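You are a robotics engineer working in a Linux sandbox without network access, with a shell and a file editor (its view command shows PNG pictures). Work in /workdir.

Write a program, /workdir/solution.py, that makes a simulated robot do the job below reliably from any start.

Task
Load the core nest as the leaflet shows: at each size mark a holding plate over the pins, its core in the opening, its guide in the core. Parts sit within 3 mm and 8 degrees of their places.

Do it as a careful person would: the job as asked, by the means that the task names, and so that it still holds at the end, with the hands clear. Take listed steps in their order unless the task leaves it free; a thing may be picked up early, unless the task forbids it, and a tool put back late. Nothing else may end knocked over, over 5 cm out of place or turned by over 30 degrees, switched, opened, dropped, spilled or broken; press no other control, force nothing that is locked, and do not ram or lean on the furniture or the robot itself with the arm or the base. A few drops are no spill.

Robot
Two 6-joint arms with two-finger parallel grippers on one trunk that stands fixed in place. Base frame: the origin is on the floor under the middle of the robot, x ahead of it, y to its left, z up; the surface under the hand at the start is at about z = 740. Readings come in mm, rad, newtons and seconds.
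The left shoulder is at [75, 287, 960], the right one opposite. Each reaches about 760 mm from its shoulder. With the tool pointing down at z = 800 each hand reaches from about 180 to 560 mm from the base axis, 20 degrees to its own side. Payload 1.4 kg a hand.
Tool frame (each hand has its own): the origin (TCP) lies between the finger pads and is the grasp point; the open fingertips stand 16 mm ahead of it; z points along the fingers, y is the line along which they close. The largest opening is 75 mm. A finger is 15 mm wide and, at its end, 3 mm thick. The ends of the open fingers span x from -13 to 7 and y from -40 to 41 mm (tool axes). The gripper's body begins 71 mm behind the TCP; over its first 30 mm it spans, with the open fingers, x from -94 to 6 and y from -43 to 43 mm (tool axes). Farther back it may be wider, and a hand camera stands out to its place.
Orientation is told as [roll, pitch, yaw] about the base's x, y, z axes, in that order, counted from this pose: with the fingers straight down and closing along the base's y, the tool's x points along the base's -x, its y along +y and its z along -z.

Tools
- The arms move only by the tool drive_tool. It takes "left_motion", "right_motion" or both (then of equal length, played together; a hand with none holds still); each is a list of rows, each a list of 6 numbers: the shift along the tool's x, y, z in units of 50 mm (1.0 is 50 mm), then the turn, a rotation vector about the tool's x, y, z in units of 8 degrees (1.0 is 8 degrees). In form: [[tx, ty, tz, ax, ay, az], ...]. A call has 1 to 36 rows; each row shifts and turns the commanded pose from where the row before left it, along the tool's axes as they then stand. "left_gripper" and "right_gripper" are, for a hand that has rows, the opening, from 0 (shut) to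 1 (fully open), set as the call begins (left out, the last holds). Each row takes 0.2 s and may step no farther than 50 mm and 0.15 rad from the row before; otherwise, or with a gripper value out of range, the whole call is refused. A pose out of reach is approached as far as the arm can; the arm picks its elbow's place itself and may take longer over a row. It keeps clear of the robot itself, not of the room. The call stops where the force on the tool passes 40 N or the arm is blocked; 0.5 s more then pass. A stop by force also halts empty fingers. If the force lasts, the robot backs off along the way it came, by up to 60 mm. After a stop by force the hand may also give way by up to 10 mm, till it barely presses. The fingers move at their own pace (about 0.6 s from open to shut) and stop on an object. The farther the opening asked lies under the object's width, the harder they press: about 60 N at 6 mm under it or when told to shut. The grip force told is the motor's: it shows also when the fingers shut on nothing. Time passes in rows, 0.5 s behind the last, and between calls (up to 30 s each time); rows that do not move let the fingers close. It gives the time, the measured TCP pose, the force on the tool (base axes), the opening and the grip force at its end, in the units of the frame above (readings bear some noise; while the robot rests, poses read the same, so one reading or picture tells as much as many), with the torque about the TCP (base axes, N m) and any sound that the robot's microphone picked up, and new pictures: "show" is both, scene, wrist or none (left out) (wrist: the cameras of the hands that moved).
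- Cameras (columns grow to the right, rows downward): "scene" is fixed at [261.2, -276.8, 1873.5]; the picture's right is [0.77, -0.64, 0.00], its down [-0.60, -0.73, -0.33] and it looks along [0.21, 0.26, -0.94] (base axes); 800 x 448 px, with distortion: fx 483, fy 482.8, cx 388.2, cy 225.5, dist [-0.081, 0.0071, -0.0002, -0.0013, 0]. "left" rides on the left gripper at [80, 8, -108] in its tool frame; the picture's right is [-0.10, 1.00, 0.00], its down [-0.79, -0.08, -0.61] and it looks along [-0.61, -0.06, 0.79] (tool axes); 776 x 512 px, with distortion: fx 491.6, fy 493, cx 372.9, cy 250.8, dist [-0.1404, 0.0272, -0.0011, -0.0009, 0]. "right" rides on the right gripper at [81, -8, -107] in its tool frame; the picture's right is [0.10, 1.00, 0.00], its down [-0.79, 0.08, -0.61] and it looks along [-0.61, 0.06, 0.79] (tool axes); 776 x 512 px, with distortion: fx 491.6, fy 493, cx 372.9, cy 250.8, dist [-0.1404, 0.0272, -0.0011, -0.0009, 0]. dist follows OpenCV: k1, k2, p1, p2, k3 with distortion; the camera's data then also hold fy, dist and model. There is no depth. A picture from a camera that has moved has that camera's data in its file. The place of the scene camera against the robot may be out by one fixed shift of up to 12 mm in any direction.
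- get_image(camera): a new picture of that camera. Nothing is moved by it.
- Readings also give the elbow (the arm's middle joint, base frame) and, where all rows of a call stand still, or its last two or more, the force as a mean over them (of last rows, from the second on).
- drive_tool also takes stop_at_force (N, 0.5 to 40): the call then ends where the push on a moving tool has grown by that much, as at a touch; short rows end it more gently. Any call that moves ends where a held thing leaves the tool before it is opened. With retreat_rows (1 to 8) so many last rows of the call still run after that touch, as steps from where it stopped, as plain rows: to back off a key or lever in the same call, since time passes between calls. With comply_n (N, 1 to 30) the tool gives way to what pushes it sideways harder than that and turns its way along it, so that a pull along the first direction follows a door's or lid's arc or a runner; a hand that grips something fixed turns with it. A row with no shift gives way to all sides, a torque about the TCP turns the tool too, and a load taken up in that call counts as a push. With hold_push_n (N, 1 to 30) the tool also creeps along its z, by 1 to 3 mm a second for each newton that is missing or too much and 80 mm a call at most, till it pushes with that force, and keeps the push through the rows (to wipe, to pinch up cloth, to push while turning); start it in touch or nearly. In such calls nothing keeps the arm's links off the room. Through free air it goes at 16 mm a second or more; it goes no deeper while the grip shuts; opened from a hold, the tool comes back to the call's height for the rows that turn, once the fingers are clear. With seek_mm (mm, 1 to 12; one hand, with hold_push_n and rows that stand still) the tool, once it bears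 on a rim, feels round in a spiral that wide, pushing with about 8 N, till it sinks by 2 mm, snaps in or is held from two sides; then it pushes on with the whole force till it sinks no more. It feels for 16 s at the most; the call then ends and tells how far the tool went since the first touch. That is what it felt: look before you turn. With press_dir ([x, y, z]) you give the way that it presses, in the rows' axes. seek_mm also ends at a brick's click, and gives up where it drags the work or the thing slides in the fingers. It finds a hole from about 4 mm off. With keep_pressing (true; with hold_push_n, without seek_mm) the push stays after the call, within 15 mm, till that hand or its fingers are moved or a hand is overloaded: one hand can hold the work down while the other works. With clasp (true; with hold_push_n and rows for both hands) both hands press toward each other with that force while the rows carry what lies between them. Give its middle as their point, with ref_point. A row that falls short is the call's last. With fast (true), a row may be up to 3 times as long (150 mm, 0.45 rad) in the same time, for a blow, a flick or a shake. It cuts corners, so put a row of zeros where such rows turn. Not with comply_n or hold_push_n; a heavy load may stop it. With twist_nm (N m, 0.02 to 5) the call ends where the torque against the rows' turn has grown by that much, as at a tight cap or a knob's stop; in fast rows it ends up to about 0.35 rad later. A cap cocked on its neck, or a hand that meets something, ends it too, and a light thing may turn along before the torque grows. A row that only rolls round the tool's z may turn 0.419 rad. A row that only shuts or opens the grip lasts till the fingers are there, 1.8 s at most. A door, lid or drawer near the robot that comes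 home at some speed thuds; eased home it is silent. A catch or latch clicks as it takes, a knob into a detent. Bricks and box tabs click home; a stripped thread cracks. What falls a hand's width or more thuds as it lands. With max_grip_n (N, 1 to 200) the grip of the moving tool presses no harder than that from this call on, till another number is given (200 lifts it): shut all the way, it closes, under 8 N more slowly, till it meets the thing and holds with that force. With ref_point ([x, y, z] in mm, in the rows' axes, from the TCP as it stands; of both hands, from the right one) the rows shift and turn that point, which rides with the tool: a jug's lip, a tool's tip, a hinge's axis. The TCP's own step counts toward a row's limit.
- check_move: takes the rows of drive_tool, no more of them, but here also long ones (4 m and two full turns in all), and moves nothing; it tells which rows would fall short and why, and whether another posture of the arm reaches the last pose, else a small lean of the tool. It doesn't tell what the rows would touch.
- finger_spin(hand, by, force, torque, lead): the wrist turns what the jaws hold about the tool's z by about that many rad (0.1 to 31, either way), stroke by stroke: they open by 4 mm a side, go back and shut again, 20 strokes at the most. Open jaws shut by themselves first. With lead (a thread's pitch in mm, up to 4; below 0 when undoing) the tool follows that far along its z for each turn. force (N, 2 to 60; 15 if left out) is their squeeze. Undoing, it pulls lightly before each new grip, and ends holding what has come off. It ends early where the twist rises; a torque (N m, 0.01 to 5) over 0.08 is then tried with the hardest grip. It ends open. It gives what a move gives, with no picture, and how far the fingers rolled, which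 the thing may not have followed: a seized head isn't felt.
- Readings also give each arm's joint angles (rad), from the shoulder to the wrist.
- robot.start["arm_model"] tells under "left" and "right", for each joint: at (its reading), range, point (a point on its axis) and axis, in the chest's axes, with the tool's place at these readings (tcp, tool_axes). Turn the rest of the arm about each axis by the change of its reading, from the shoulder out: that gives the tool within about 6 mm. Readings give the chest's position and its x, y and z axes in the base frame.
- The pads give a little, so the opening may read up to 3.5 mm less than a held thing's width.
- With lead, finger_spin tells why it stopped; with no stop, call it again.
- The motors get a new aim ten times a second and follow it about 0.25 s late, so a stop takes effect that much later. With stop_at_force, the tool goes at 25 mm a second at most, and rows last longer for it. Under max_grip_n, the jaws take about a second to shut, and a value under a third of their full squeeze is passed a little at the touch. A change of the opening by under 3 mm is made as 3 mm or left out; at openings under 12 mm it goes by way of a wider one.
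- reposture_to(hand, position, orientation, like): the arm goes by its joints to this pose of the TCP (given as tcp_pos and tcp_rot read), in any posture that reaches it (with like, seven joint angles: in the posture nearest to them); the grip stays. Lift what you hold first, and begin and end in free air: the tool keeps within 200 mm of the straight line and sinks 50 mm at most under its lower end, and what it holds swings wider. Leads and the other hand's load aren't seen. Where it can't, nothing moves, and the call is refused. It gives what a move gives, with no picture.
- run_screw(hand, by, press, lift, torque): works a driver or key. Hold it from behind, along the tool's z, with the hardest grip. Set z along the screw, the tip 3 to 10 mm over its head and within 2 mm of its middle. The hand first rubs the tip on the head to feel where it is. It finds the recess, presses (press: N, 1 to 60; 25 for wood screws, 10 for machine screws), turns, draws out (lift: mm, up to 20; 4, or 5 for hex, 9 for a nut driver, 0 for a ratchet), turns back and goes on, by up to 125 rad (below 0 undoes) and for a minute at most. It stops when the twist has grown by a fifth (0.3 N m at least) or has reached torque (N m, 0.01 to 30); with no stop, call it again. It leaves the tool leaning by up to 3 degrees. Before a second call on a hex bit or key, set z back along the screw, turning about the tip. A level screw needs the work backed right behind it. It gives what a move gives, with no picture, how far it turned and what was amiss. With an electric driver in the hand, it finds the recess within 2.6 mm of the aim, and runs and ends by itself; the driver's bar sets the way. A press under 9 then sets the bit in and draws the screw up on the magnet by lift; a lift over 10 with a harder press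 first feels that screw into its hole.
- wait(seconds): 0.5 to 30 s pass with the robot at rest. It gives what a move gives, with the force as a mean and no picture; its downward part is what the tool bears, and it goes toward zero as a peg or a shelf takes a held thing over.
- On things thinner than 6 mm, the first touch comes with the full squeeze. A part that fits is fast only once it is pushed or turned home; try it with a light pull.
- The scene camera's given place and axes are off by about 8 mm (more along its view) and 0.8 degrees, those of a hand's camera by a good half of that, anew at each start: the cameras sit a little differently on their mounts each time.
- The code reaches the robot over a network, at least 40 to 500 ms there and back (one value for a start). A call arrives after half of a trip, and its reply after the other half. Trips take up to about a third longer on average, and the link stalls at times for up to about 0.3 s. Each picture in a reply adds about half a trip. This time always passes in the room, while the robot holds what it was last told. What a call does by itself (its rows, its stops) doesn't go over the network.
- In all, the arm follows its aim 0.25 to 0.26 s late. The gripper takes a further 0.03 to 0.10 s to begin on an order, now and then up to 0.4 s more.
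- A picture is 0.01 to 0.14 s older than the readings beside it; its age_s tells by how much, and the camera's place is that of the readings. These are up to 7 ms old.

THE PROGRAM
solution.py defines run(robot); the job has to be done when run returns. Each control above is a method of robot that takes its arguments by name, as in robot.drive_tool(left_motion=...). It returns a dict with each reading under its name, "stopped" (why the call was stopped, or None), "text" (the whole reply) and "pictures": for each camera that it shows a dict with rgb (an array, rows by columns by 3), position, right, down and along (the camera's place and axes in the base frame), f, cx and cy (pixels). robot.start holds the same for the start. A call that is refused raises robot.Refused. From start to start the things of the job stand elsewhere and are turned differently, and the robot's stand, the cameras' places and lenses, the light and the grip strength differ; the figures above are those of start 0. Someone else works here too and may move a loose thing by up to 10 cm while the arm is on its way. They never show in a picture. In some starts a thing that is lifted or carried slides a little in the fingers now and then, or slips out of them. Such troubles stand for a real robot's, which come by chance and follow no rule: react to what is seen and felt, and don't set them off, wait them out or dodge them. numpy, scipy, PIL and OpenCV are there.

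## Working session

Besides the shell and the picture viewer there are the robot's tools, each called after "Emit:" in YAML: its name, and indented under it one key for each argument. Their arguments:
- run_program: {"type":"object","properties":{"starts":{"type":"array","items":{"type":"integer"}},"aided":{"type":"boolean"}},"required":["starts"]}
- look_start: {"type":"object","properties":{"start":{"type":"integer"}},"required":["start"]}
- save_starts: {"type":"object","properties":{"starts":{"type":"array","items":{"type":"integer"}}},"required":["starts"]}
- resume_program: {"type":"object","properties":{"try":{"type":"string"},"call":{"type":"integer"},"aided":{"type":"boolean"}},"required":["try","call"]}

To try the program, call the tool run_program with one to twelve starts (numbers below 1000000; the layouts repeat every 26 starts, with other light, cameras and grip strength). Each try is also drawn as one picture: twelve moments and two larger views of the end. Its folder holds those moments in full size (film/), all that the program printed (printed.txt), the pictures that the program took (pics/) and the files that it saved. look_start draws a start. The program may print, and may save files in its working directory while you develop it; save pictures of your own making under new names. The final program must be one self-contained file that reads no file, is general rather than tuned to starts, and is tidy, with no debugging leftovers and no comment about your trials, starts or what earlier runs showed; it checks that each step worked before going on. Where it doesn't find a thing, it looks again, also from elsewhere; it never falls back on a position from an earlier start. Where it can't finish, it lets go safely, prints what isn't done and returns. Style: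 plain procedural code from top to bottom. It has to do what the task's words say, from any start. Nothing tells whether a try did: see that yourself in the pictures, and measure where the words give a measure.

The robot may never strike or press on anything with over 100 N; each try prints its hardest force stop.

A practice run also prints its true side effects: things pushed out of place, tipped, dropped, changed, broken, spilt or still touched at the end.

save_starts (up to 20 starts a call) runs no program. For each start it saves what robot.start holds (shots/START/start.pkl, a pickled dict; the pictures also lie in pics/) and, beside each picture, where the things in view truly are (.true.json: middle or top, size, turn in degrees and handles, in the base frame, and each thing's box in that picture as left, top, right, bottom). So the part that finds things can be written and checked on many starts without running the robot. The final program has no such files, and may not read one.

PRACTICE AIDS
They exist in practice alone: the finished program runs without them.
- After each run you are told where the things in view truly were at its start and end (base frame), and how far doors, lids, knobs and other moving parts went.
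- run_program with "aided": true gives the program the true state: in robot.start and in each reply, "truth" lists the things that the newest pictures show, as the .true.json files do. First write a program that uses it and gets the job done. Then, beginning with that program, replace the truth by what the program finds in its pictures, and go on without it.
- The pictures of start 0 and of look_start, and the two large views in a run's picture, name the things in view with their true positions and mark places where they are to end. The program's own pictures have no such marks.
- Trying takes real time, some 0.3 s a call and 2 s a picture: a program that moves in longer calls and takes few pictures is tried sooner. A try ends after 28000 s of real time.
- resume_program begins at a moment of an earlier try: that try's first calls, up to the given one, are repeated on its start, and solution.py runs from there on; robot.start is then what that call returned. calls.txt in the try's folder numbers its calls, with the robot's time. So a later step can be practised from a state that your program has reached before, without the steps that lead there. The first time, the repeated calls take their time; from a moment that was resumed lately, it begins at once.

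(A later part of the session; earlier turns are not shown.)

```bash
cd /workdir; mkdir -p tmp; cat > tmp/mont.py <<'E'
import pickle,cv2,numpy as np,sys
def load(i): return pickle.load(open(f'shots/{i}/start.pkl','rb'))
for g in range(0,26,6):
    ims=[]
    for i in range(g,g+6):
        im=load(i)['pictures']['scene']['rgb'][:,:,::-1].copy()
        cv2.putText(im,str(i),(10,30),0,1,(0,255,255),2)
        ims.append(im)
    M=np.vstack([np.hstack(ims[k:k+2]) for k in range(0,6,2)])
    cv2.imwrite(f'tmp/m{g}.png',M)
E
python3 tmp/mont.py
python3 - <<'E'
import json,pickle
for i in range(28):
    d={}
    for c in ['scene','left','right']:
        for t in json.load(open(f'shots/{i}/pics/000_{c}.true.json'))['things']:
            d.setdefault(t['name'],t).setdefault('seen',[]).append(c[0])
    s=pickle.load(open(f'shots/{i}/start.pkl','rb'))
    print(i,s['left_tcp_pos'],s['right_tcp_pos'],s['pictures']['scene']['position'])
    for k in sorted(d): print('   ',k,d[k]['centre'],d[k]['size'],d[k]['yaw'],''.join(d[k]['seen']))
E
```

```text
0 [260.0, 81.0, 1018.4] [231.1, -494.2, 1029.5] [ 261.2 -276.8 1873.5]
    coil keeper [505.0, -665.0, 749.0] [84.0, 84.0, 18.0] -90.0 slr
    large bore guide [392.0, -339.0, 762.0] [38.0, 38.0, 44.0] -56.0 slr
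    large bore holding plate [586.0, 316.0, 773.0] [104.0, 104.0, 10.0] -74.0 slr
    large square core [794.0, -316.0, 753.0] [58.0, 58.0, 26.0] 25.0 slr
    medium bore guide [398.0, -262.0, 762.0] [33.0, 33.0, 44.0] -110.0 slr
    medium bore holding plate [531.0, 443.0, 773.0] [104.0, 104.0, 10.0] -110.0 slr
    medium square core [598.0, -288.0, 753.0] [50.0, 50.0, 26.0] 8.0 slr
    small bore guide [510.0, -468.0, 762.0] [28.0, 28.0, 44.0] -125.0 slr
    small bore holding plate [464.0, 283.0, 773.0] [104.0, 104.0, 10.0] -78.0 slr
    small square core [518.0, -347.0, 753.0] [42.0, 42.0, 26.0] 23.0 slr
1 [287.3, 426.4, 975.4] [315.8, -236.4, 979.4] [  45.5 -742.3 2024.4]
    large bore guide [395.0, -253.0, 762.0] [38.0, 38.0, 44.0] 139.0 slr
    large bore holding plate [578.0, 336.0, 773.0] [104.0, 104.0, 10.0] -42.0 slr
    large square core [693.0, -328.0, 753.0] [58.0, 58.0, 26.0] 44.0 slr
    medium bore guide [369.0, -181.0, 762.0] [33.0, 33.0, 44.0] -45.0 slr
    medium bore holding plate [492.0, 413.0, 773.0] [104.0, 104.0, 10.0] -96.0 slr
    medium square core [541.0, -340.0, 753.0] [50.0, 50.0, 26.0] -96.0 slr
    small bore guide [432.0, -507.0, 762.0] [28.0, 28.0, 44.0] -20.0 slr
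    small bore holding plate [464.0, 283.0, 773.0] [104.0, 104.0, 10.0] -78.0 slr
    small square core [625.0, -494.0, 753.0] [42.0, 42.0, 26.0] 84.0 slr
2 [295.6, 407.0, 975.6] [214.2, -509.0, 978.9] [ 203.1  228.  1853.6]
    coil keeper [505.0, -715.0, 749.0] [84.0, 84.0, 18.0] -90.0 slr
    large bore guide [455.0, -444.0, 762.0] [38.0, 38.0, 44.0] -123.0 slr
    large bore holding plate [571.0, 310.0, 773.0] [104.0, 104.0, 10.0] -67.0 slr
    large square core [596.0, -445.0, 753.0] [58.0, 58.0, 26.0] 102.0 slr
    medium bore guide [454.0, -346.0, 762.0] [33.0, 33.0, 44.0] -162.0 slr
    medium bore holding plate [464.0, 367.0, 773.0] [104.0, 104.0, 10.0] -110.0 slr
    medium square core [584.0, -340.0, 753.0] [50.0, 50.0, 26.0] -68.0 slr
    small bore guide [327.0, -427.0, 762.0] [28.0, 28.0, 44.0] 15.0 slr
    small bore holding plate [464.0, 233.0, 773.0] [104.0, 104.0, 10.0] -78.0 slr
    small square core [554.0, -562.0, 753.0] [42.0, 42.0, 26.0] 66.0 slr
3 [260.3, 86.2, 1008.2] [228.5, -496.1, 1014.6] [-1001.2  -992.2  2287.6]
    coil keeper [505.0, -665.0, 749.0] [84.0, 84.0, 18.0] -90.0 slr
    large bore guide [545.0, -417.0, 762.0] [38.0, 38.0, 44.0] 61.0 slr
    large bore holding plate [583.0, 372.0, 773.0] [104.0, 104.0, 10.0] -66.0 slr
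    large square core [684.0, -389.0, 753.0] [58.0, 58.0, 26.0] -8.0 slr
    medium bore guide [411.0, -314.0, 762.0] [33.0, 33.0, 44.0] -117.0 slr
    medium bore holding plate [495.0, 426.0, 773.0] [104.0, 104.0, 10.0] -129.0 slr
    medium square core [563.0, -306.0, 753.0] [50.0, 50.0, 26.0] -157.0 slr
    small bore guide [499.0, -491.0, 762.0] [28.0, 28.0, 44.0] -46.0 slr
    small bore holding plate [464.0, 283.0, 773.0] [104.0, 104.0, 10.0] -78.0 slr
    small square core [624.0, -467.0, 753.0] [42.0, 42.0, 26.0] -140.0 slr
4 [259.1, 89.9, 1029.2] [237.2, -495.5, 977.9] [ 124.8 -552.4 1689.2]
    blue coil [505.0, -765.0, 750.0] [42.0, 48.0, 20.0] 16.0 slr
    coil keeper [505.0, -665.0, 749.0] [84.0, 84.0, 18.0] -90.0 slr
    large bore guide [475.0, -342.0, 762.0] [38.0, 38.0, 44.0] -53.0 slr
    large bore holding plate [587.0, 355.0, 773.0] [104.0, 104.0, 10.0] -47.0 slr
    large square core [608.0, -416.0, 753.0] [58.0, 58.0, 26.0] -60.0 slr
    medium bore guide [393.0, -273.0, 762.0] [33.0, 33.0, 44.0] -115.0 slr
    medium bore holding plate [469.0, 435.0, 773.0] [104.0, 104.0, 10.0] -104.0 slr
    medium square core [578.0, -291.0, 753.0] [50.0, 50.0, 26.0] -116.0 slr
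    small bore guide [463.0, -441.0, 762.0] [28.0, 28.0, 44.0] -138.0 slr
    small bore holding plate [464.0, 283.0, 773.0] [104.0, 104.0, 10.0] -78.0 slr
    small square core [457.0, -515.0, 753.0] [42.0, 42.0, 26.0] -63.0 slr
5 [318.1, 97.5, 980.1] [243.4, -484.4, 977.3] [ 375.  -692.9 1680.6]
    blue coil [505.0, -765.0, 750.0] [42.0, 48.0, 20.0] 16.0 slr
    coil keeper [505.0, -665.0, 749.0] [84.0, 84.0, 18.0] -90.0 slr
    large bore guide [436.0, -318.0, 762.0] [38.0, 38.0, 44.0] 39.0 slr
    large bore holding plate [571.0, 337.0, 773.0] [104.0, 104.0, 10.0] -68.0 slr
    large square core [553.0, -430.0, 753.0] [58.0, 58.0, 26.0] -97.0 slr
    medium bore guide [301.0, -183.0, 762.0] [33.0, 33.0, 44.0] -60.0 slr
    medium bore holding plate [502.0, 434.0, 773.0] [104.0, 104.0, 10.0] -131.0 slr
    medium square core [643.0, -312.0, 753.0] [50.0, 50.0, 26.0] 39.0 slr
    small bore guide [530.0, -315.0, 762.0] [28.0, 28.0, 44.0] -97.0 slr
    small bore holding plate [464.0, 283.0, 773.0] [104.0, 104.0, 10.0] -78.0 slr
    small square core [417.0, -545.0, 753.0] [42.0, 42.0, 26.0] 69.0 slr
6 [270.5, 42.2, 979.6] [322.8, -281.0, 1031.9] [  110.1 -1135.2  2230.1]
    large bore guide [476.0, -429.0, 762.0] [38.0, 38.0, 44.0] -63.0 slr
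    large bore holding plate [553.0, 293.0, 773.0] [104.0, 104.0, 10.0] -34.0 slr
    large square core [654.0, -417.0, 753.0] [58.0, 58.0, 26.0] -45.0 slr
    medium bore guide [263.0, -272.0, 762.0] [33.0, 33.0, 44.0] 151.0 slr
    medium bore holding plate [481.0, 373.0, 773.0] [104.0, 104.0, 10.0] -125.0 slr
    medium square core [550.0, -420.0, 753.0] [50.0, 50.0, 26.0] 168.0 slr
    small bore guide [326.0, -392.0, 762.0] [28.0, 28.0, 44.0] 166.0 slr
    small bore holding plate [464.0, 233.0, 773.0] [104.0, 104.0, 10.0] -78.0 slr
    small square core [524.0, -511.0, 753.0] [42.0, 42.0, 26.0] 155.0 slr
7 [296.4, 402.3, 975.3] [308.4, -245.8, 978.7] [ 161.2 -867.7 1953.8]
    large bore guide [298.0, -335.0, 762.0] [38.0, 38.0, 44.0] -15.0 slr
    large bore holding plate [579.0, 278.0, 773.0] [104.0, 104.0, 10.0] -59.0 slr
    large square core [631.0, -362.0, 753.0] [58.0, 58.0, 26.0] 138.0 slr
    medium bore guide [374.0, -214.0, 762.0] [33.0, 33.0, 44.0] -88.0 slr
    medium bore holding plate [490.0, 371.0, 773.0] [104.0, 104.0, 10.0] -114.0 slr
    medium square core [482.0, -373.0, 753.0] [50.0, 50.0, 26.0] 48.0 slr
    small bore guide [404.0, -485.0, 762.0] [28.0, 28.0, 44.0] 3.0 slr
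    small bore holding plate [464.0, 233.0, 773.0] [104.0, 104.0, 10.0] -78.0 slr
    small square core [579.0, -503.0, 753.0] [42.0, 42.0, 26.0] -126.0 slr
8 [256.9, 89.2, 1025.5] [236.5, -495.7, 978.0] [ 122.3 -598.8 1712.4]
    blue coil [505.0, -765.0, 750.0] [42.0, 48.0, 20.0] 16.0 slr
    coil keeper [505.0, -665.0, 749.0] [84.0, 84.0, 18.0] -90.0 slr
    large bore guide [380.0, -261.0, 762.0] [38.0, 38.0, 44.0] -79.0 slr
    large bore holding plate [560.0, 382.0, 773.0] [104.0, 104.0, 10.0] -26.0 slr
    large square core [615.0, -374.0, 753.0] [58.0, 58.0, 26.0] 81.0 slr
    medium bore guide [327.0, -192.0, 762.0] [33.0, 33.0, 44.0] 164.0 slr
    medium bore holding plate [458.0, 419.0, 773.0] [104.0, 104.0, 10.0] -106.0 slr
    medium square core [525.0, -312.0, 753.0] [50.0, 50.0, 26.0] -73.0 slr
    small bore guide [419.0, -525.0, 762.0] [28.0, 28.0, 44.0] -101.0 slr
    small bore holding plate [464.0, 283.0, 773.0] [104.0, 104.0, 10.0] -78.0 slr
    small square core [670.0, -522.0, 753.0] [42.0, 42.0, 26.0] 101.0 slr
9 [320.4, 100.1, 979.4] [238.0, -492.4, 977.6] [ 183.5 -743.  1496.6]
    blue coil [505.0, -765.0, 750.0] [42.0, 48.0, 20.0] 16.0 slr
    large bore guide [615.0, -398.0, 762.0] [38.0, 38.0, 44.0] -36.0 slr
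    large bore holding plate [580.0, 357.0, 773.0] [104.0, 104.0, 10.0] -67.0 slr
    large square core [724.0, -343.0, 753.0] [58.0, 58.0, 26.0] -39.0 slr
    medium bore holding plate [511.0, 443.0, 773.0] [104.0, 104.0, 10.0] -112.0 slr
    medium square core [564.0, -291.0, 753.0] [50.0, 50.0, 26.0] 120.0 slr
    small bore guide [443.0, -377.0, 762.0] [28.0, 28.0, 44.0] -145.0 slr
    small bore holding plate [464.0, 283.0, 773.0] [104.0, 104.0, 10.0] -78.0 slr
    small square core [566.0, -475.0, 753.0] [42.0, 42.0, 26.0] -4.0 slr
10 [297.8, 148.0, 1016.1] [261.8, -464.1, 977.0] [  195.  -1089.3  1710.7]
    blue coil [505.0, -665.0, 750.0] [42.0, 48.0, 20.0] 16.0 slr
    coil keeper [505.0, -565.0, 749.0] [84.0, 84.0, 18.0] -90.0 slr
    large bore guide [339.0, -246.0, 762.0] [38.0, 38.0, 44.0] 162.0 slr
    large bore holding plate [606.0, 471.0, 773.0] [104.0, 104.0, 10.0] -58.0 slr
    large square core [665.0, -256.0, 753.0] [58.0, 58.0, 26.0] 171.0 slr
    medium bore guide [456.0, -226.0, 762.0] [33.0, 33.0, 44.0] 172.0 slr
    medium bore holding plate [461.0, 524.0, 773.0] [104.0, 104.0, 10.0] -124.0 slr
    medium square core [564.0, -240.0, 753.0] [50.0, 50.0, 26.0] -130.0 slr
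    red coil [605.0, -570.0, 750.0] [42.0, 48.0, 20.0] 16.0 ssllrr
    small bore guide [333.0, -417.0, 762.0] [28.0, 28.0, 44.0] -25.0 slr
    small bore holding plate [431.0, 342.0, 773.0] [104.0, 104.0, 10.0] -92.0 slr
    small square core [442.0, -341.0, 753.0] [42.0, 42.0, 26.0] -1.0 slr
11 [309.4, 369.6, 976.5] [178.7, -528.1, 1032.4] [ -359.3 -1071.1  2208.1]
    large bore guide [324.0, -474.0, 762.0] [38.0, 38.0, 44.0] 165.0 slr
    large bore holding plate [581.0, 259.0, 773.0] [104.0, 104.0, 10.0] -79.0 slr
    large square core [739.0, -476.0, 753.0] [58.0, 58.0, 26.0] -56.0 slr
    medium bore guide [526.0, -396.0, 762.0] [33.0, 33.0, 44.0] -54.0 slr
    medium bore holding plate [485.0, 325.0, 773.0] [104.0, 104.0, 10.0] -97.0 slr
    medium square core [622.0, -447.0, 753.0] [50.0, 50.0, 26.0] 7.0 slr
    small bore guide [282.0, -603.0, 762.0] [28.0, 28.0, 44.0] -118.0 slr
    small bore holding plate [464.0, 183.0, 773.0] [104.0, 104.0, 10.0] -78.0 slr
    small square core [501.0, -567.0, 753.0] [42.0, 42.0, 26.0] 22.0 slr
12 [296.6, 259.4, 1025.4] [291.5, -413.0, 975.5] [ -800.6 -1291.7  2165.5]
    blue coil [505.0, -565.0, 750.0] [42.0, 48.0, 20.0] 16.0 slr
    coil keeper [505.0, -465.0, 749.0] [84.0, 84.0, 18.0] -90.0 slr
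    large bore guide [544.0, -197.0, 762.0] [38.0, 38.0, 44.0] 165.0 slr
    large bore holding plate [585.0, 517.0, 773.0] [104.0, 104.0, 10.0] -60.0 slr
    large square core [695.0, -195.0, 753.0] [58.0, 58.0, 26.0] 20.0 slr
    medium bore guide [291.0, 98.0, 762.0] [33.0, 33.0, 44.0] -100.0 slr
    medium bore holding plate [486.0, 611.0, 773.0] [104.0, 104.0, 10.0] -92.0 slr
    medium square core [585.0, -98.0, 753.0] [50.0, 50.0, 26.0] -93.0 slr
    red coil [490.0, -650.0, 750.0] [42.0, 48.0, 20.0] -30.0 ssllrr
    small bore guide [392.0, -179.0, 762.0] [28.0, 28.0, 44.0] 38.0 slr
    small bore holding plate [464.0, 483.0, 773.0] [104.0, 104.0, 10.0] -78.0 slr
    small square core [492.0, -98.0, 753.0] [42.0, 42.0, 26.0] 52.0 slr
    yellow coil [595.0, -550.0, 750.0] [42.0, 48.0, 20.0] 39.0 ssllrr
13 [303.2, 132.5, 979.6] [259.8, -466.6, 977.4] [  36.8  462.4 1697.7]
    blue coil [505.0, -715.0, 750.0] [42.0, 48.0, 20.0] 16.0 slr
    coil keeper [505.0, -615.0, 749.0] [84.0, 84.0, 18.0] -90.0 slr
    large bore guide [337.0, -201.0, 762.0] [38.0, 38.0, 44.0] 104.0 slr
    large bore holding plate [569.0, 381.0, 773.0] [104.0, 104.0, 10.0] -64.0 slr
    large square core [642.0, -257.0, 753.0] [58.0, 58.0, 26.0] 130.0 slr
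    leaflet [718.0, 47.0, 873.0] [420.0, 193.0, 265.0] -90.0 slr
    medium bore guide [421.0, -242.0, 762.0] [33.0, 33.0, 44.0] -126.0 slr
    medium bore holding plate [497.0, 475.0, 773.0] [104.0, 104.0, 10.0] -101.0 slr
    medium square core [541.0, -240.0, 753.0] [50.0, 50.0, 26.0] -93.0 slr
    red coil [605.0, -620.0, 750.0] [42.0, 48.0, 20.0] 16.0 slr
    small bore guide [461.0, -348.0, 762.0] [28.0, 28.0, 44.0] -175.0 slr
    small bore holding plate [464.0, 333.0, 773.0] [104.0, 104.0, 10.0] -78.0 slr
    small square core [536.0, -427.0, 753.0] [42.0, 42.0, 26.0] 76.0 slr
14 [283.3, 428.8, 1008.5] [234.9, -491.4, 977.5] [ -167.2 -1618.2  2326.5]
    blue coil [505.0, -765.0, 750.0] [42.0, 48.0, 20.0] 16.0 slr
    coil keeper [505.0, -665.0, 749.0] [84.0, 84.0, 18.0] -90.0 slr
    large bore guide [270.0, -404.0, 762.0] [38.0, 38.0, 44.0] -11.0 slr
    large bore holding plate [574.0, 351.0, 773.0] [104.0, 104.0, 10.0] -63.0 slr
    large square core [630.0, -374.0, 753.0] [58.0, 58.0, 26.0] 172.0 slr
    medium bore guide [424.0, -355.0, 762.0] [33.0, 33.0, 44.0] 39.0 slr
    medium bore holding plate [484.0, 425.0, 773.0] [104.0, 104.0, 10.0] -109.0 slr
    medium square core [573.0, -292.0, 753.0] [50.0, 50.0, 26.0] -94.0 slr
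    small bore guide [558.0, -372.0, 762.0] [28.0, 28.0, 44.0] -102.0 slr
    small bore holding plate [481.0, 283.0, 773.0] [104.0, 104.0, 10.0] -78.0 slr
    small square core [535.0, -479.0, 753.0] [42.0, 42.0, 26.0] 111.0 slr
15 [302.4, 396.8, 975.3] [202.4, -515.2, 980.7] [-2.0000e-01 -1.2738e+03  2.0886e+03]
    large bore guide [329.0, -374.0, 762.0] [38.0, 38.0, 44.0] -71.0 slr
    large bore holding plate [570.0, 238.0, 773.0] [104.0, 104.0, 10.0] -52.0 slr
    large square core [683.0, -452.0, 753.0] [58.0, 58.0, 26.0] -110.0 slr
    medium bore guide [306.0, -216.0, 762.0] [33.0, 33.0, 44.0] 165.0 slr
    medium bore holding plate [495.0, 331.0, 773.0] [104.0, 104.0, 10.0] -121.0 slr
    medium square core [550.0, -406.0, 753.0] [50.0, 50.0, 26.0] -7.0 slr
    small bore guide [396.0, -393.0, 762.0] [28.0, 28.0, 44.0] -84.0 slr
    small bore holding plate [464.0, 183.0, 773.0] [104.0, 104.0, 10.0] -78.0 slr
    small square core [486.0, -551.0, 753.0] [42.0, 42.0, 26.0] 66.0 slr
16 [288.4, 424.7, 976.1] [231.8, -499.6, 977.9] [ 169.4 -610.7 1638.6]
    blue coil [505.0, -765.0, 750.0] [42.0, 48.0, 20.0] 16.0 slr
    coil keeper [505.0, -665.0, 749.0] [84.0, 84.0, 18.0] -90.0 slr
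    large bore guide [554.0, -303.0, 762.0] [38.0, 38.0, 44.0] 175.0 slr
    large bore holding plate [595.0, 317.0, 773.0] [104.0, 104.0, 10.0] -60.0 slr
    large square core [752.0, -405.0, 753.0] [58.0, 58.0, 26.0] 116.0 slr
    medium bore guide [355.0, -232.0, 762.0] [33.0, 33.0, 44.0] 104.0 slr
    medium bore holding plate [476.0, 430.0, 773.0] [104.0, 104.0, 10.0] -128.0 slr
    medium square core [660.0, -353.0, 753.0] [50.0, 50.0, 26.0] -81.0 slr
    small bore guide [507.0, -510.0, 762.0] [28.0, 28.0, 44.0] 150.0 slr
    small bore holding plate [464.0, 283.0, 773.0] [104.0, 104.0, 10.0] -78.0 slr
    small square core [580.0, -414.0, 753.0] [42.0, 42.0, 26.0] 11.0 slr
17 [289.9, 420.9, 980.2] [227.5, -497.7, 1018.2] [  189.9 -1131.9  1699.2]
    coil keeper [505.0, -665.0, 749.0] [84.0, 84.0, 18.0] -90.0 slr
    large bore guide [566.0, -380.0, 762.0] [38.0, 38.0, 44.0] -82.0 slr
    large bore holding plate [580.0, 325.0, 773.0] [104.0, 104.0, 10.0] -76.0 slr
    large square core [633.0, -362.0, 753.0] [58.0, 58.0, 26.0] 2.0 slr
    medium bore guide [345.0, -203.0, 762.0] [33.0, 33.0, 44.0] -154.0 slr
    medium bore holding plate [477.0, 431.0, 773.0] [104.0, 104.0, 10.0] -100.0 slr
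    medium square core [554.0, -303.0, 753.0] [50.0, 50.0, 26.0] 108.0 slr
    small bore guide [281.0, -469.0, 762.0] [28.0, 28.0, 44.0] 62.0 slr
    small bore holding plate [464.0, 283.0, 773.0] [104.0, 104.0, 10.0] -78.0 slr
    small square core [498.0, -449.0, 753.0] [42.0, 42.0, 26.0] 108.0 slr
18 [317.8, 97.6, 979.5] [251.4, -475.0, 978.5] [ 343.5  288.4 1863.9]
    coil keeper [555.0, -615.0, 749.0] [84.0, 84.0, 18.0] -90.0 slr
    large bore guide [542.0, -312.0, 762.0] [38.0, 38.0, 44.0] 127.0 slr
    large bore holding plate [625.0, 388.0, 773.0] [104.0, 104.0, 10.0] -84.0 slr
    large square core [727.0, -372.0, 753.0] [58.0, 58.0, 26.0] -123.0 slr
    medium bore guide [343.0, -282.0, 762.0] [33.0, 33.0, 44.0] -83.0 slr
    medium bore holding plate [535.0, 467.0, 773.0] [104.0, 104.0, 10.0] -110.0 slr
    medium square core [450.0, -231.0, 753.0] [50.0, 50.0, 26.0] 1.0 slr
    small bore guide [393.0, -391.0, 762.0] [28.0, 28.0, 44.0] 126.0 slr
    small bore holding plate [514.0, 333.0, 773.0] [104.0, 104.0, 10.0] -78.0 slr
    small square core [649.0, -259.0, 753.0] [42.0, 42.0, 26.0] 100.0 slr
19 [271.1, 30.5, 979.4] [225.0, -506.3, 1025.8] [ 358.4 -772.3 1629.7]
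    large bore guide [512.0, -403.0, 762.0] [38.0, 38.0, 44.0] -141.0 slr
    large bore holding plate [667.0, 345.0, 773.0] [104.0, 104.0, 10.0] -100.0 slr
    large square core [639.0, -385.0, 753.0] [58.0, 58.0, 26.0] 112.0 slr
    medium bore guide [440.0, -197.0, 762.0] [33.0, 33.0, 44.0] 177.0 slr
    medium bore holding plate [514.0, 367.0, 773.0] [104.0, 104.0, 10.0] -110.0 slr
    medium square core [553.0, -332.0, 753.0] [50.0, 50.0, 26.0] 88.0 slr
    small bore guide [422.0, -468.0, 762.0] [28.0, 28.0, 44.0] 131.0 slr
    small bore holding plate [514.0, 233.0, 773.0] [104.0, 104.0, 10.0] -78.0 slr
    small square core [602.0, -500.0, 753.0] [42.0, 42.0, 26.0] -23.0 slr
20 [252.4, 100.4, 1030.5] [243.9, -484.2, 977.2] [ -35.8  124.6 2174.2]
    blue coil [505.0, -765.0, 750.0] [42.0, 48.0, 20.0] 16.0 slr
    coil keeper [505.0, -665.0, 749.0] [84.0, 84.0, 18.0] -90.0 slr
    large bore guide [332.0, -219.0, 762.0] [38.0, 38.0, 44.0] 53.0 slr
    large bore holding plate [582.0, 351.0, 773.0] [104.0, 104.0, 10.0] -69.0 slr
    large square core [576.0, -368.0, 753.0] [58.0, 58.0, 26.0] 32.0 slr
    medium bore guide [455.0, -287.0, 762.0] [33.0, 33.0, 44.0] 130.0 slr
    medium bore holding plate [504.0, 420.0, 773.0] [104.0, 104.0, 10.0] -111.0 slr
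    medium square core [542.0, -271.0, 753.0] [50.0, 50.0, 26.0] 103.0 slr
    small bore guide [399.0, -428.0, 762.0] [28.0, 28.0, 44.0] -127.0 slr
    small bore holding plate [464.0, 283.0, 773.0] [104.0, 104.0, 10.0] -78.0 slr
    small square core [532.0, -460.0, 753.0] [42.0, 42.0, 26.0] 145.0 slr
21 [265.6, 68.4, 1009.1] [238.2, -487.0, 1005.7] [ 342.  -595.  1707.2]
    coil keeper [505.0, -665.0, 749.0] [84.0, 84.0, 18.0] -90.0 slr
    large bore guide [357.0, -334.0, 762.0] [38.0, 38.0, 44.0] -105.0 slr
    large bore holding plate [573.0, 324.0, 773.0] [104.0, 104.0, 10.0] -62.0 slr
    large square core [759.0, -309.0, 753.0] [58.0, 58.0, 26.0] 45.0 slr
    medium bore guide [595.0, -235.0, 762.0] [33.0, 33.0, 44.0] -106.0 slr
    medium bore holding plate [456.0, 417.0, 773.0] [104.0, 104.0, 10.0] -109.0 slr
    medium square core [551.0, -343.0, 753.0] [50.0, 50.0, 26.0] -131.0 slr
    small bore guide [410.0, -275.0, 762.0] [28.0, 28.0, 44.0] 58.0 slr
    small bore holding plate [464.0, 283.0, 773.0] [104.0, 104.0, 10.0] -78.0 slr
    small square core [423.0, -486.0, 753.0] [42.0, 42.0, 26.0] 29.0 slr
22 [288.7, 424.0, 975.7] [229.8, -495.9, 1001.6] [-803.5 -685.7 1964.3]
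    coil keeper [505.0, -665.0, 749.0] [84.0, 84.0, 18.0] -90.0 slr
    large bore guide [467.0, -445.0, 762.0] [38.0, 38.0, 44.0] 19.0 slr
    large bore holding plate [564.0, 376.0, 773.0] [104.0, 104.0, 10.0] -43.0 slr
    large square core [698.0, -315.0, 753.0] [58.0, 58.0, 26.0] 165.0 slr
    medium bore guide [314.0, -270.0, 762.0] [33.0, 33.0, 44.0] -113.0 slr
    medium bore holding plate [473.0, 441.0, 773.0] [104.0, 104.0, 10.0] -108.0 slr
    medium square core [567.0, -278.0, 753.0] [50.0, 50.0, 26.0] -40.0 slr
    small bore guide [269.0, -428.0, 762.0] [28.0, 28.0, 44.0] 47.0 slr
    small bore holding plate [464.0, 283.0, 773.0] [104.0, 104.0, 10.0] -78.0 slr
    small square core [575.0, -448.0, 753.0] [42.0, 42.0, 26.0] -76.0 slr
23 [309.5, 122.5, 979.4] [265.1, -457.2, 1024.9] [ -32.1  -47.9 2178.7]
    blue coil [505.0, -665.0, 750.0] [42.0, 48.0, 20.0] 16.0 slr
    coil keeper [505.0, -565.0, 749.0] [84.0, 84.0, 18.0] -90.0 slr
    large bore guide [509.0, -225.0, 762.0] [38.0, 38.0, 44.0] 55.0 slr
    large bore holding plate [607.0, 438.0, 773.0] [104.0, 104.0, 10.0] -58.0 slr
    large square core [692.0, -296.0, 753.0] [58.0, 58.0, 26.0] 35.0 slr
    leaflet [699.0, 96.0, 873.0] [420.0, 193.0, 265.0] -84.0 slr
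    medium bore guide [392.0, -213.0, 762.0] [33.0, 33.0, 44.0] -128.0 slr
    medium bore holding plate [504.0, 523.0, 773.0] [104.0, 104.0, 10.0] -107.0 slr
    medium square core [593.0, -219.0, 753.0] [50.0, 50.0, 26.0] -10.0 slr
    small bore guide [418.0, -380.0, 762.0] [28.0, 28.0, 44.0] 5.0 slr
    small bore holding plate [483.0, 382.0, 773.0] [104.0, 104.0, 10.0] -78.0 slr
    small square core [483.0, -387.0, 753.0] [42.0, 42.0, 26.0] -148.0 slr
24 [279.5, 444.0, 975.7] [303.5, -139.0, 979.3] [-133.7 -659.4 1898.2]
    large bore guide [295.0, -291.0, 762.0] [38.0, 38.0, 44.0] -43.0 slr
    large bore holding plate [567.0, 344.0, 773.0] [104.0, 104.0, 10.0] -53.0 slr
    large square core [682.0, -338.0, 753.0] [58.0, 58.0, 26.0] -144.0 slr
    medium bore guide [321.0, -205.0, 762.0] [33.0, 33.0, 44.0] 153.0 slr
    medium bore holding plate [507.0, 434.0, 773.0] [104.0, 104.0, 10.0] -125.0 slr
    medium square core [484.0, -281.0, 753.0] [50.0, 50.0, 26.0] -7.0 slr
    small bore guide [418.0, -307.0, 762.0] [28.0, 28.0, 44.0] 48.0 slr
    small bore holding plate [464.0, 283.0, 773.0] [104.0, 104.0, 10.0] -78.0 slr
    small square core [417.0, -450.0, 753.0] [42.0, 42.0, 26.0] 47.0 slr
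25 [318.8, 104.7, 979.2] [349.4, -238.9, 979.3] [ -30.   426.3 1723.6]
    large bore guide [376.0, -308.0, 762.0] [38.0, 38.0, 44.0] -153.0 slr
    large bore holding plate [584.0, 370.0, 773.0] [104.0, 104.0, 10.0] -62.0 slr
    large square core [703.0, -307.0, 753.0] [58.0, 58.0, 26.0] 145.0 slr
    medium bore guide [363.0, -219.0, 762.0] [33.0, 33.0, 44.0] -131.0 slr
    medium bore holding plate [480.0, 437.0, 773.0] [104.0, 104.0, 10.0] -120.0 slr
    medium square core [516.0, -299.0, 753.0] [50.0, 50.0, 26.0] -99.0 slr
    small bore guide [411.0, -468.0, 762.0] [28.0, 28.0, 44.0] -70.0 slr
    small bore holding plate [464.0, 283.0, 773.0] [104.0, 104.0, 10.0] -78.0 slr
    small square core [460.0, -391.0, 753.0] [42.0, 42.0, 26.0] 154.0 slr
26 [260.9, 85.1, 1016.0] [233.0, -497.3, 977.7] [ 258.1 -616.8 1686. ]
    blue coil [505.0, -765.0, 750.0] [42.0, 48.0, 20.0] 16.0 slr
    coil keeper [505.0, -665.0, 749.0] [84.0, 84.0, 18.0] -90.0 slr
    large bore guide [392.0, -339.0, 762.0] [38.0, 38.0, 44.0] -56.0 slr
    large bore holding plate [586.0, 316.0, 773.0] [104.0, 104.0, 10.0] -74.0 slr
    large square core [794.0, -316.0, 753.0] [58.0, 58.0, 26.0] 25.0 slr
    medium bore guide [398.0, -262.0, 762.0] [33.0, 33.0, 44.0] -110.0 slr
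    medium bore holding plate [531.0, 443.0, 773.0] [104.0, 104.0, 10.0] -110.0 slr
    medium square core [598.0, -288.0, 753.0] [50.0, 50.0, 26.0] 8.0 slr
    small bore guide [510.0, -468.0, 762.0] [28.0, 28.0, 44.0] -125.0 slr
    small bore holding plate [464.0, 283.0, 773.0] [104.0, 104.0, 10.0] -78.0 slr
    small square core [518.0, -347.0, 753.0] [42.0, 42.0, 26.0] 23.0 slr
27 [316.3, 97.5, 978.9] [317.5, -233.8, 979.2] [ 331.1 -870.7 1496.5]
    large bore guide [395.0, -253.0, 762.0] [38.0, 38.0, 44.0] 139.0 slr
    large bore holding plate [578.0, 336.0, 773.0] [104.0, 104.0, 10.0] -42.0 slr
    large square core [693.0, -328.0, 753.0] [58.0, 58.0, 26.0] 44.0 slr
    medium bore guide [369.0, -181.0, 762.0] [33.0, 33.0, 44.0] -45.0 slr
    medium bore holding plate [492.0, 413.0, 773.0] [104.0, 104.0, 10.0] -96.0 slr
    medium square core [541.0, -340.0, 753.0] [50.0, 50.0, 26.0] -96.0 slr
    small bore guide [432.0, -507.0, 762.0] [28.0, 28.0, 44.0] -20.0 slr
    small bore holding plate [464.0, 283.0, 773.0] [104.0, 104.0, 10.0] -78.0 slr
    small square core [625.0, -494.0, 753.0] [42.0, 42.0, 26.0] 84.0 slr
```

View /workdir/tmp/m0.png

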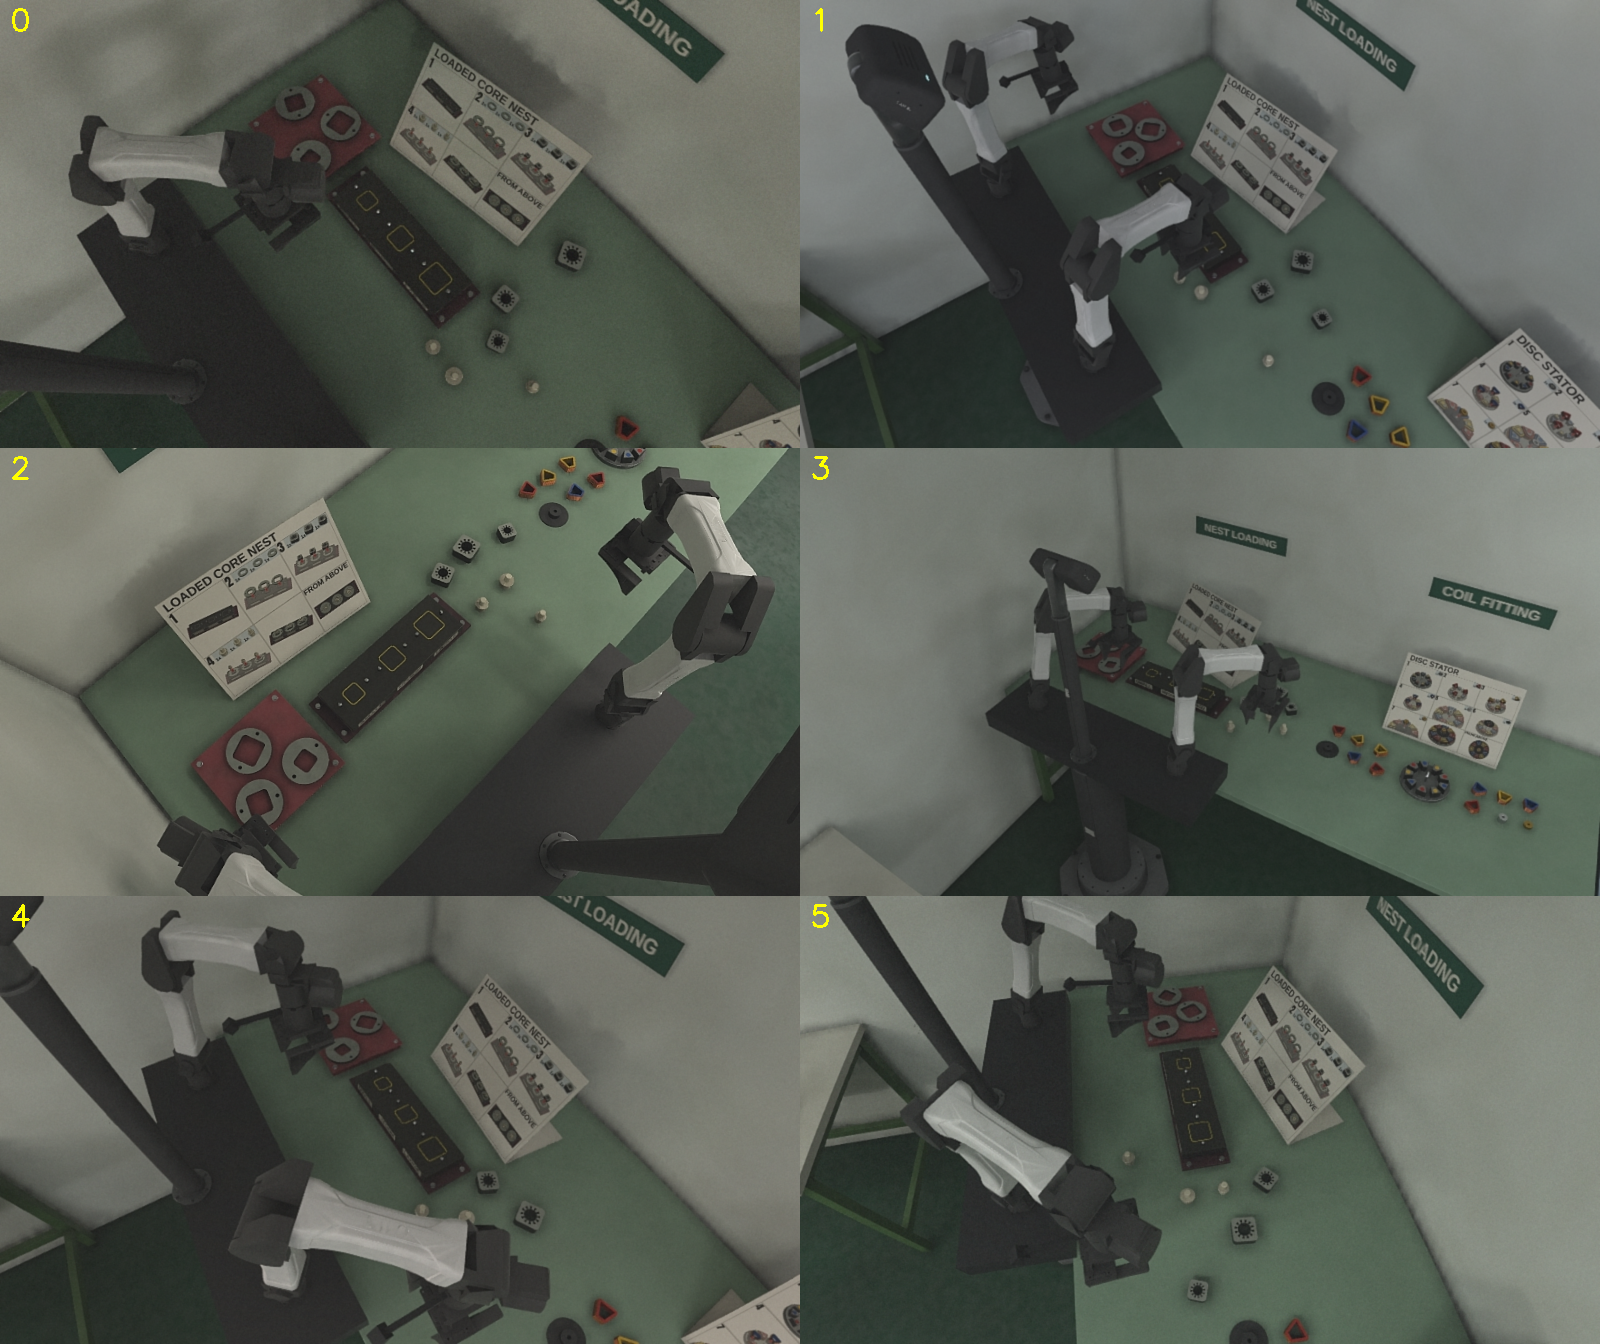

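View /workdir/tmp/m12.png

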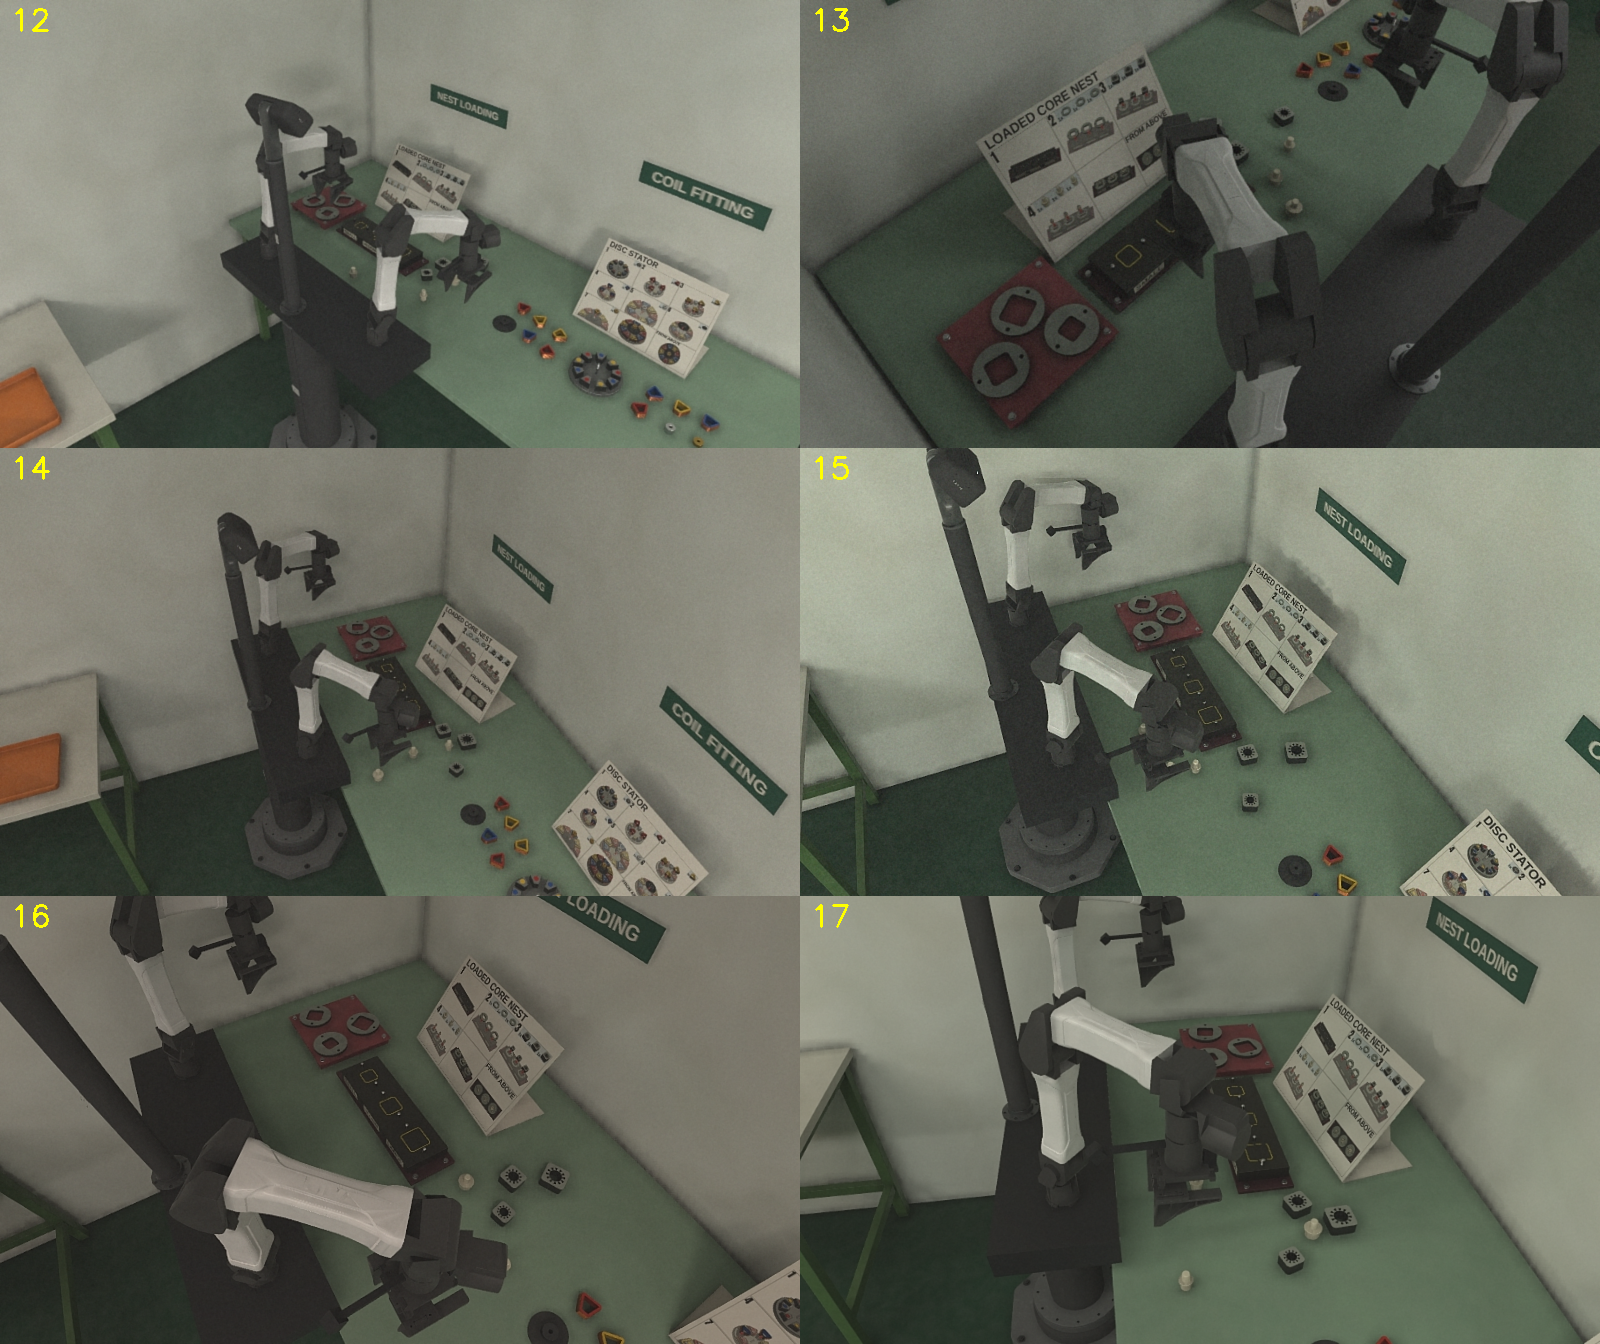

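Emit:
look_start:
  start: 2

```text
time: 0.0
left_tcp_pos: [295.6, 407.0, 975.6]
left_tcp_rot: [0.007, 0.005, 0.004]
left_wrist_force: [-0.1, 0.0, 0.3]
left_torque: [0.03, -0.01, -0.03]
left_width: 75.0
left_grip_force: 0.1
left_joint angles: [-0.361, 0.106, 0.0, 1.731, 1.307, 1.58, -0.358]
left_elbow: [105.1, 317.2, 1223.0]
right_tcp_pos: [214.2, -509.0, 978.9]
right_tcp_rot: [-0.016, 0.0, -0.007]
right_wrist_force: [0.6, 0.7, -0.3]
right_torque: [0.0, 0.02, 0.0]
right_width: 75.0
right_grip_force: 0.0
right_joint angles: [-0.806, 0.052, 0.0, 1.777, 1.302, 1.581, -0.799]
right_elbow: [83.0, -324.0, 1224.1]
chest position: [-0.0, -0.0, 960.0]
chest axes: [[1.0, -0.0004, 0.0], [0.0004, 1.0, 0.0], [0.0, 0.0, 1.0]]
pictures: runs/003_start2/pics/000_scene.png, runs/003_start2/pics/000_right.png, runs/003_start2/pics/000_left.png
```

View /workdir/runs/003_start2/pics/000_left.png

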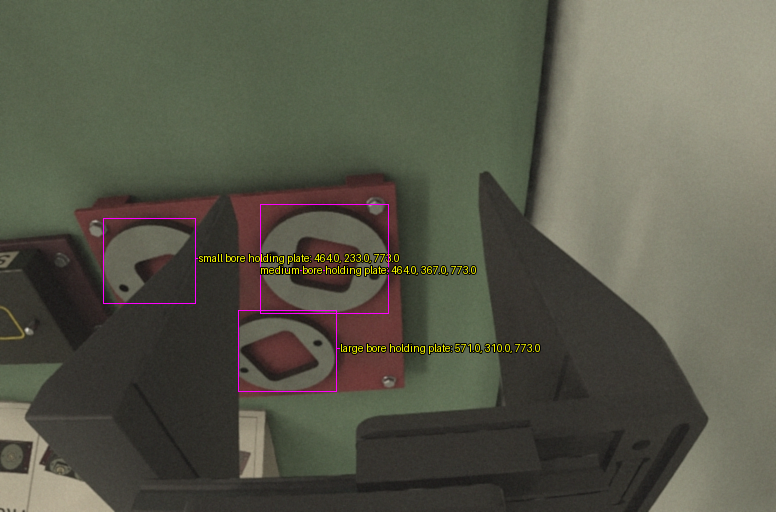

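```bash
cd /workdir; mkdir -p dev; cat > dev/base.py <<'E'
import numpy as np, cv2, pickle, json, time
from scipy.spatial.transform import Rotation as Rot
from scipy.optimize import least_squares
np.set_printoptions(precision=2, suppress=True, linewidth=200)
DOWN = np.diag([-1.0, 1.0, -1.0])
def pose(R, p):
    T = np.eye(4); T[:3, :3] = R; T[:3, 3] = p
    return T
def inv(T): return pose(T[:3, :3].T, -T[:3, :3].T @ T[:3, 3])
def rot(v): return cv2.Rodrigues(np.asarray(v, float))[0]
def rotvec(R): return Rot.from_matrix(R).as_rotvec()
def tool_rot(yaw, lean=0.0, roll=0.0):
    return rot([0, 0, yaw]) @ rot([0, -lean, 0]) @ rot([roll, 0, 0]) @ DOWN
def read_pose(r, hand):
    return pose(Rot.from_euler('xyz', r[hand + '_tcp_rot']).as_matrix() @ DOWN, r[hand + '_tcp_pos'])
def cam_pose(pic):
    R = np.array([pic['right'], pic['down'], pic['along']]).T
    u, _, vt = np.linalg.svd(R)
    return pose(u @ vt, pic['position'])
def fk(m, q, chest=np.array([0, 0, 960.]), frames=False):
    T = pose(np.eye(3), chest); out = []
    for i in (0, 1, 3, 4, 5, 6):
        a = np.array(m['axis'][i]); a = a / np.linalg.norm(a); p = np.array(m['point'][i])
        out.append((T[:3, :3] @ p + T[:3, 3], T[:3, :3] @ a))
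        R = rot(a * (q[i] - m['at'][i]))
        T = T @ pose(R, p - R @ p)
    u, _, vt = np.linalg.svd(np.array(m['tool_axes']).T)
    T = T @ pose(u @ vt, m['tcp'])
    return (T, out) if frames else T
def rows_between(A, B, step=40.0, turn=0.11):
    w = rotvec(A[:3, :3].T @ B[:3, :3]); d = B[:3, 3] - A[:3, 3]
    n = max(1, int(np.ceil(max(np.linalg.norm(d) / step, np.linalg.norm(w) / turn))))
    rows = []
    for i in range(n):
        R = A[:3, :3] @ rot(w * i / n)
        rows.append([float(x) for x in np.r_[R.T @ d / n / 50, w / n / np.radians(8)]])
    return rows
E
cat > dev/e1.py <<'E'
def run(robot):
    r = robot.start
    cmd = {h: read_pose(r, h) for h in ('left', 'right')}
    log = []
    def go(h, T, grip=None, show='wrist'):
        rows = rows_between(cmd[h], T) + [[0.0]*6]*2
        kw = {h + '_motion': rows, 'show': show}
        if grip is not None: kw[h + '_gripper'] = grip
        r = robot.drive_tool(**kw)
        cmd[h] = T
        M = read_pose(r, h)
        print(h, 'cmd', T[:3, 3], 'err', M[:3, 3] - T[:3, 3], np.degrees(rotvec(M[:3, :3] @ T[:3, :3].T)), r['stopped'], 'F', r[h + '_wrist_force'], 'q', r[h + '_joint angles'], 't', r['time'])
        log.append((h, T, r))
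        return r
    d = np.radians
    r = go('left', pose(tool_rot(d(-10), 0), [420, 300, 900]))
    print(r['text']); print({k: v for k, v in r.items() if k not in ('text', 'pictures')}.keys())
    go('left', pose(tool_rot(d(0), 0), [450, 365, 810]))
    go('left', pose(tool_rot(d(0), 0), [450, 233, 810]))
    go('left', pose(tool_rot(d(0), 0), [430, 233, 880]))
    go('left', pose(tool_rot(d(-20), d(10)), [460, 70, 860]))
    go('left', pose(tool_rot(d(-20), d(20)), [480, 60, 820]))
    go('left', pose(tool_rot(d(-20), d(20)), [470, 0, 960]), grip=0)
    go('left', pose(tool_rot(d(-20), d(20)), [520, -20, 960]), grip=1)
    go('left', pose(tool_rot(d(0), d(20)), [520, 60, 930]), grip=1)
    go('left', pose(tool_rot(d(0), d(0)), [300, 300, 980]), grip=1)
    go('right', pose(tool_rot(d(0), d(0)), [400, -346, 880]))
    go('right', pose(tool_rot(d(0), d(0)), [440, -346, 805]))
    go('right', pose(tool_rot(d(0), d(15)), [540, -340, 830]))
    go('right', pose(tool_rot(d(0), d(15)), [570, -340, 795]))
    go('right', pose(tool_rot(d(0), d(15)), [570, -440, 830]))
    go('right', pose(tool_rot(d(20), d(0)), [430, -170, 900]))
    go('right', pose(tool_rot(d(20), d(10)), [470, -170, 830]))
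    pickle.dump(log, open('e1.pkl', 'wb'))
E
cat dev/base.py dev/e1.py > solution.py
```

```text
(no output)
```

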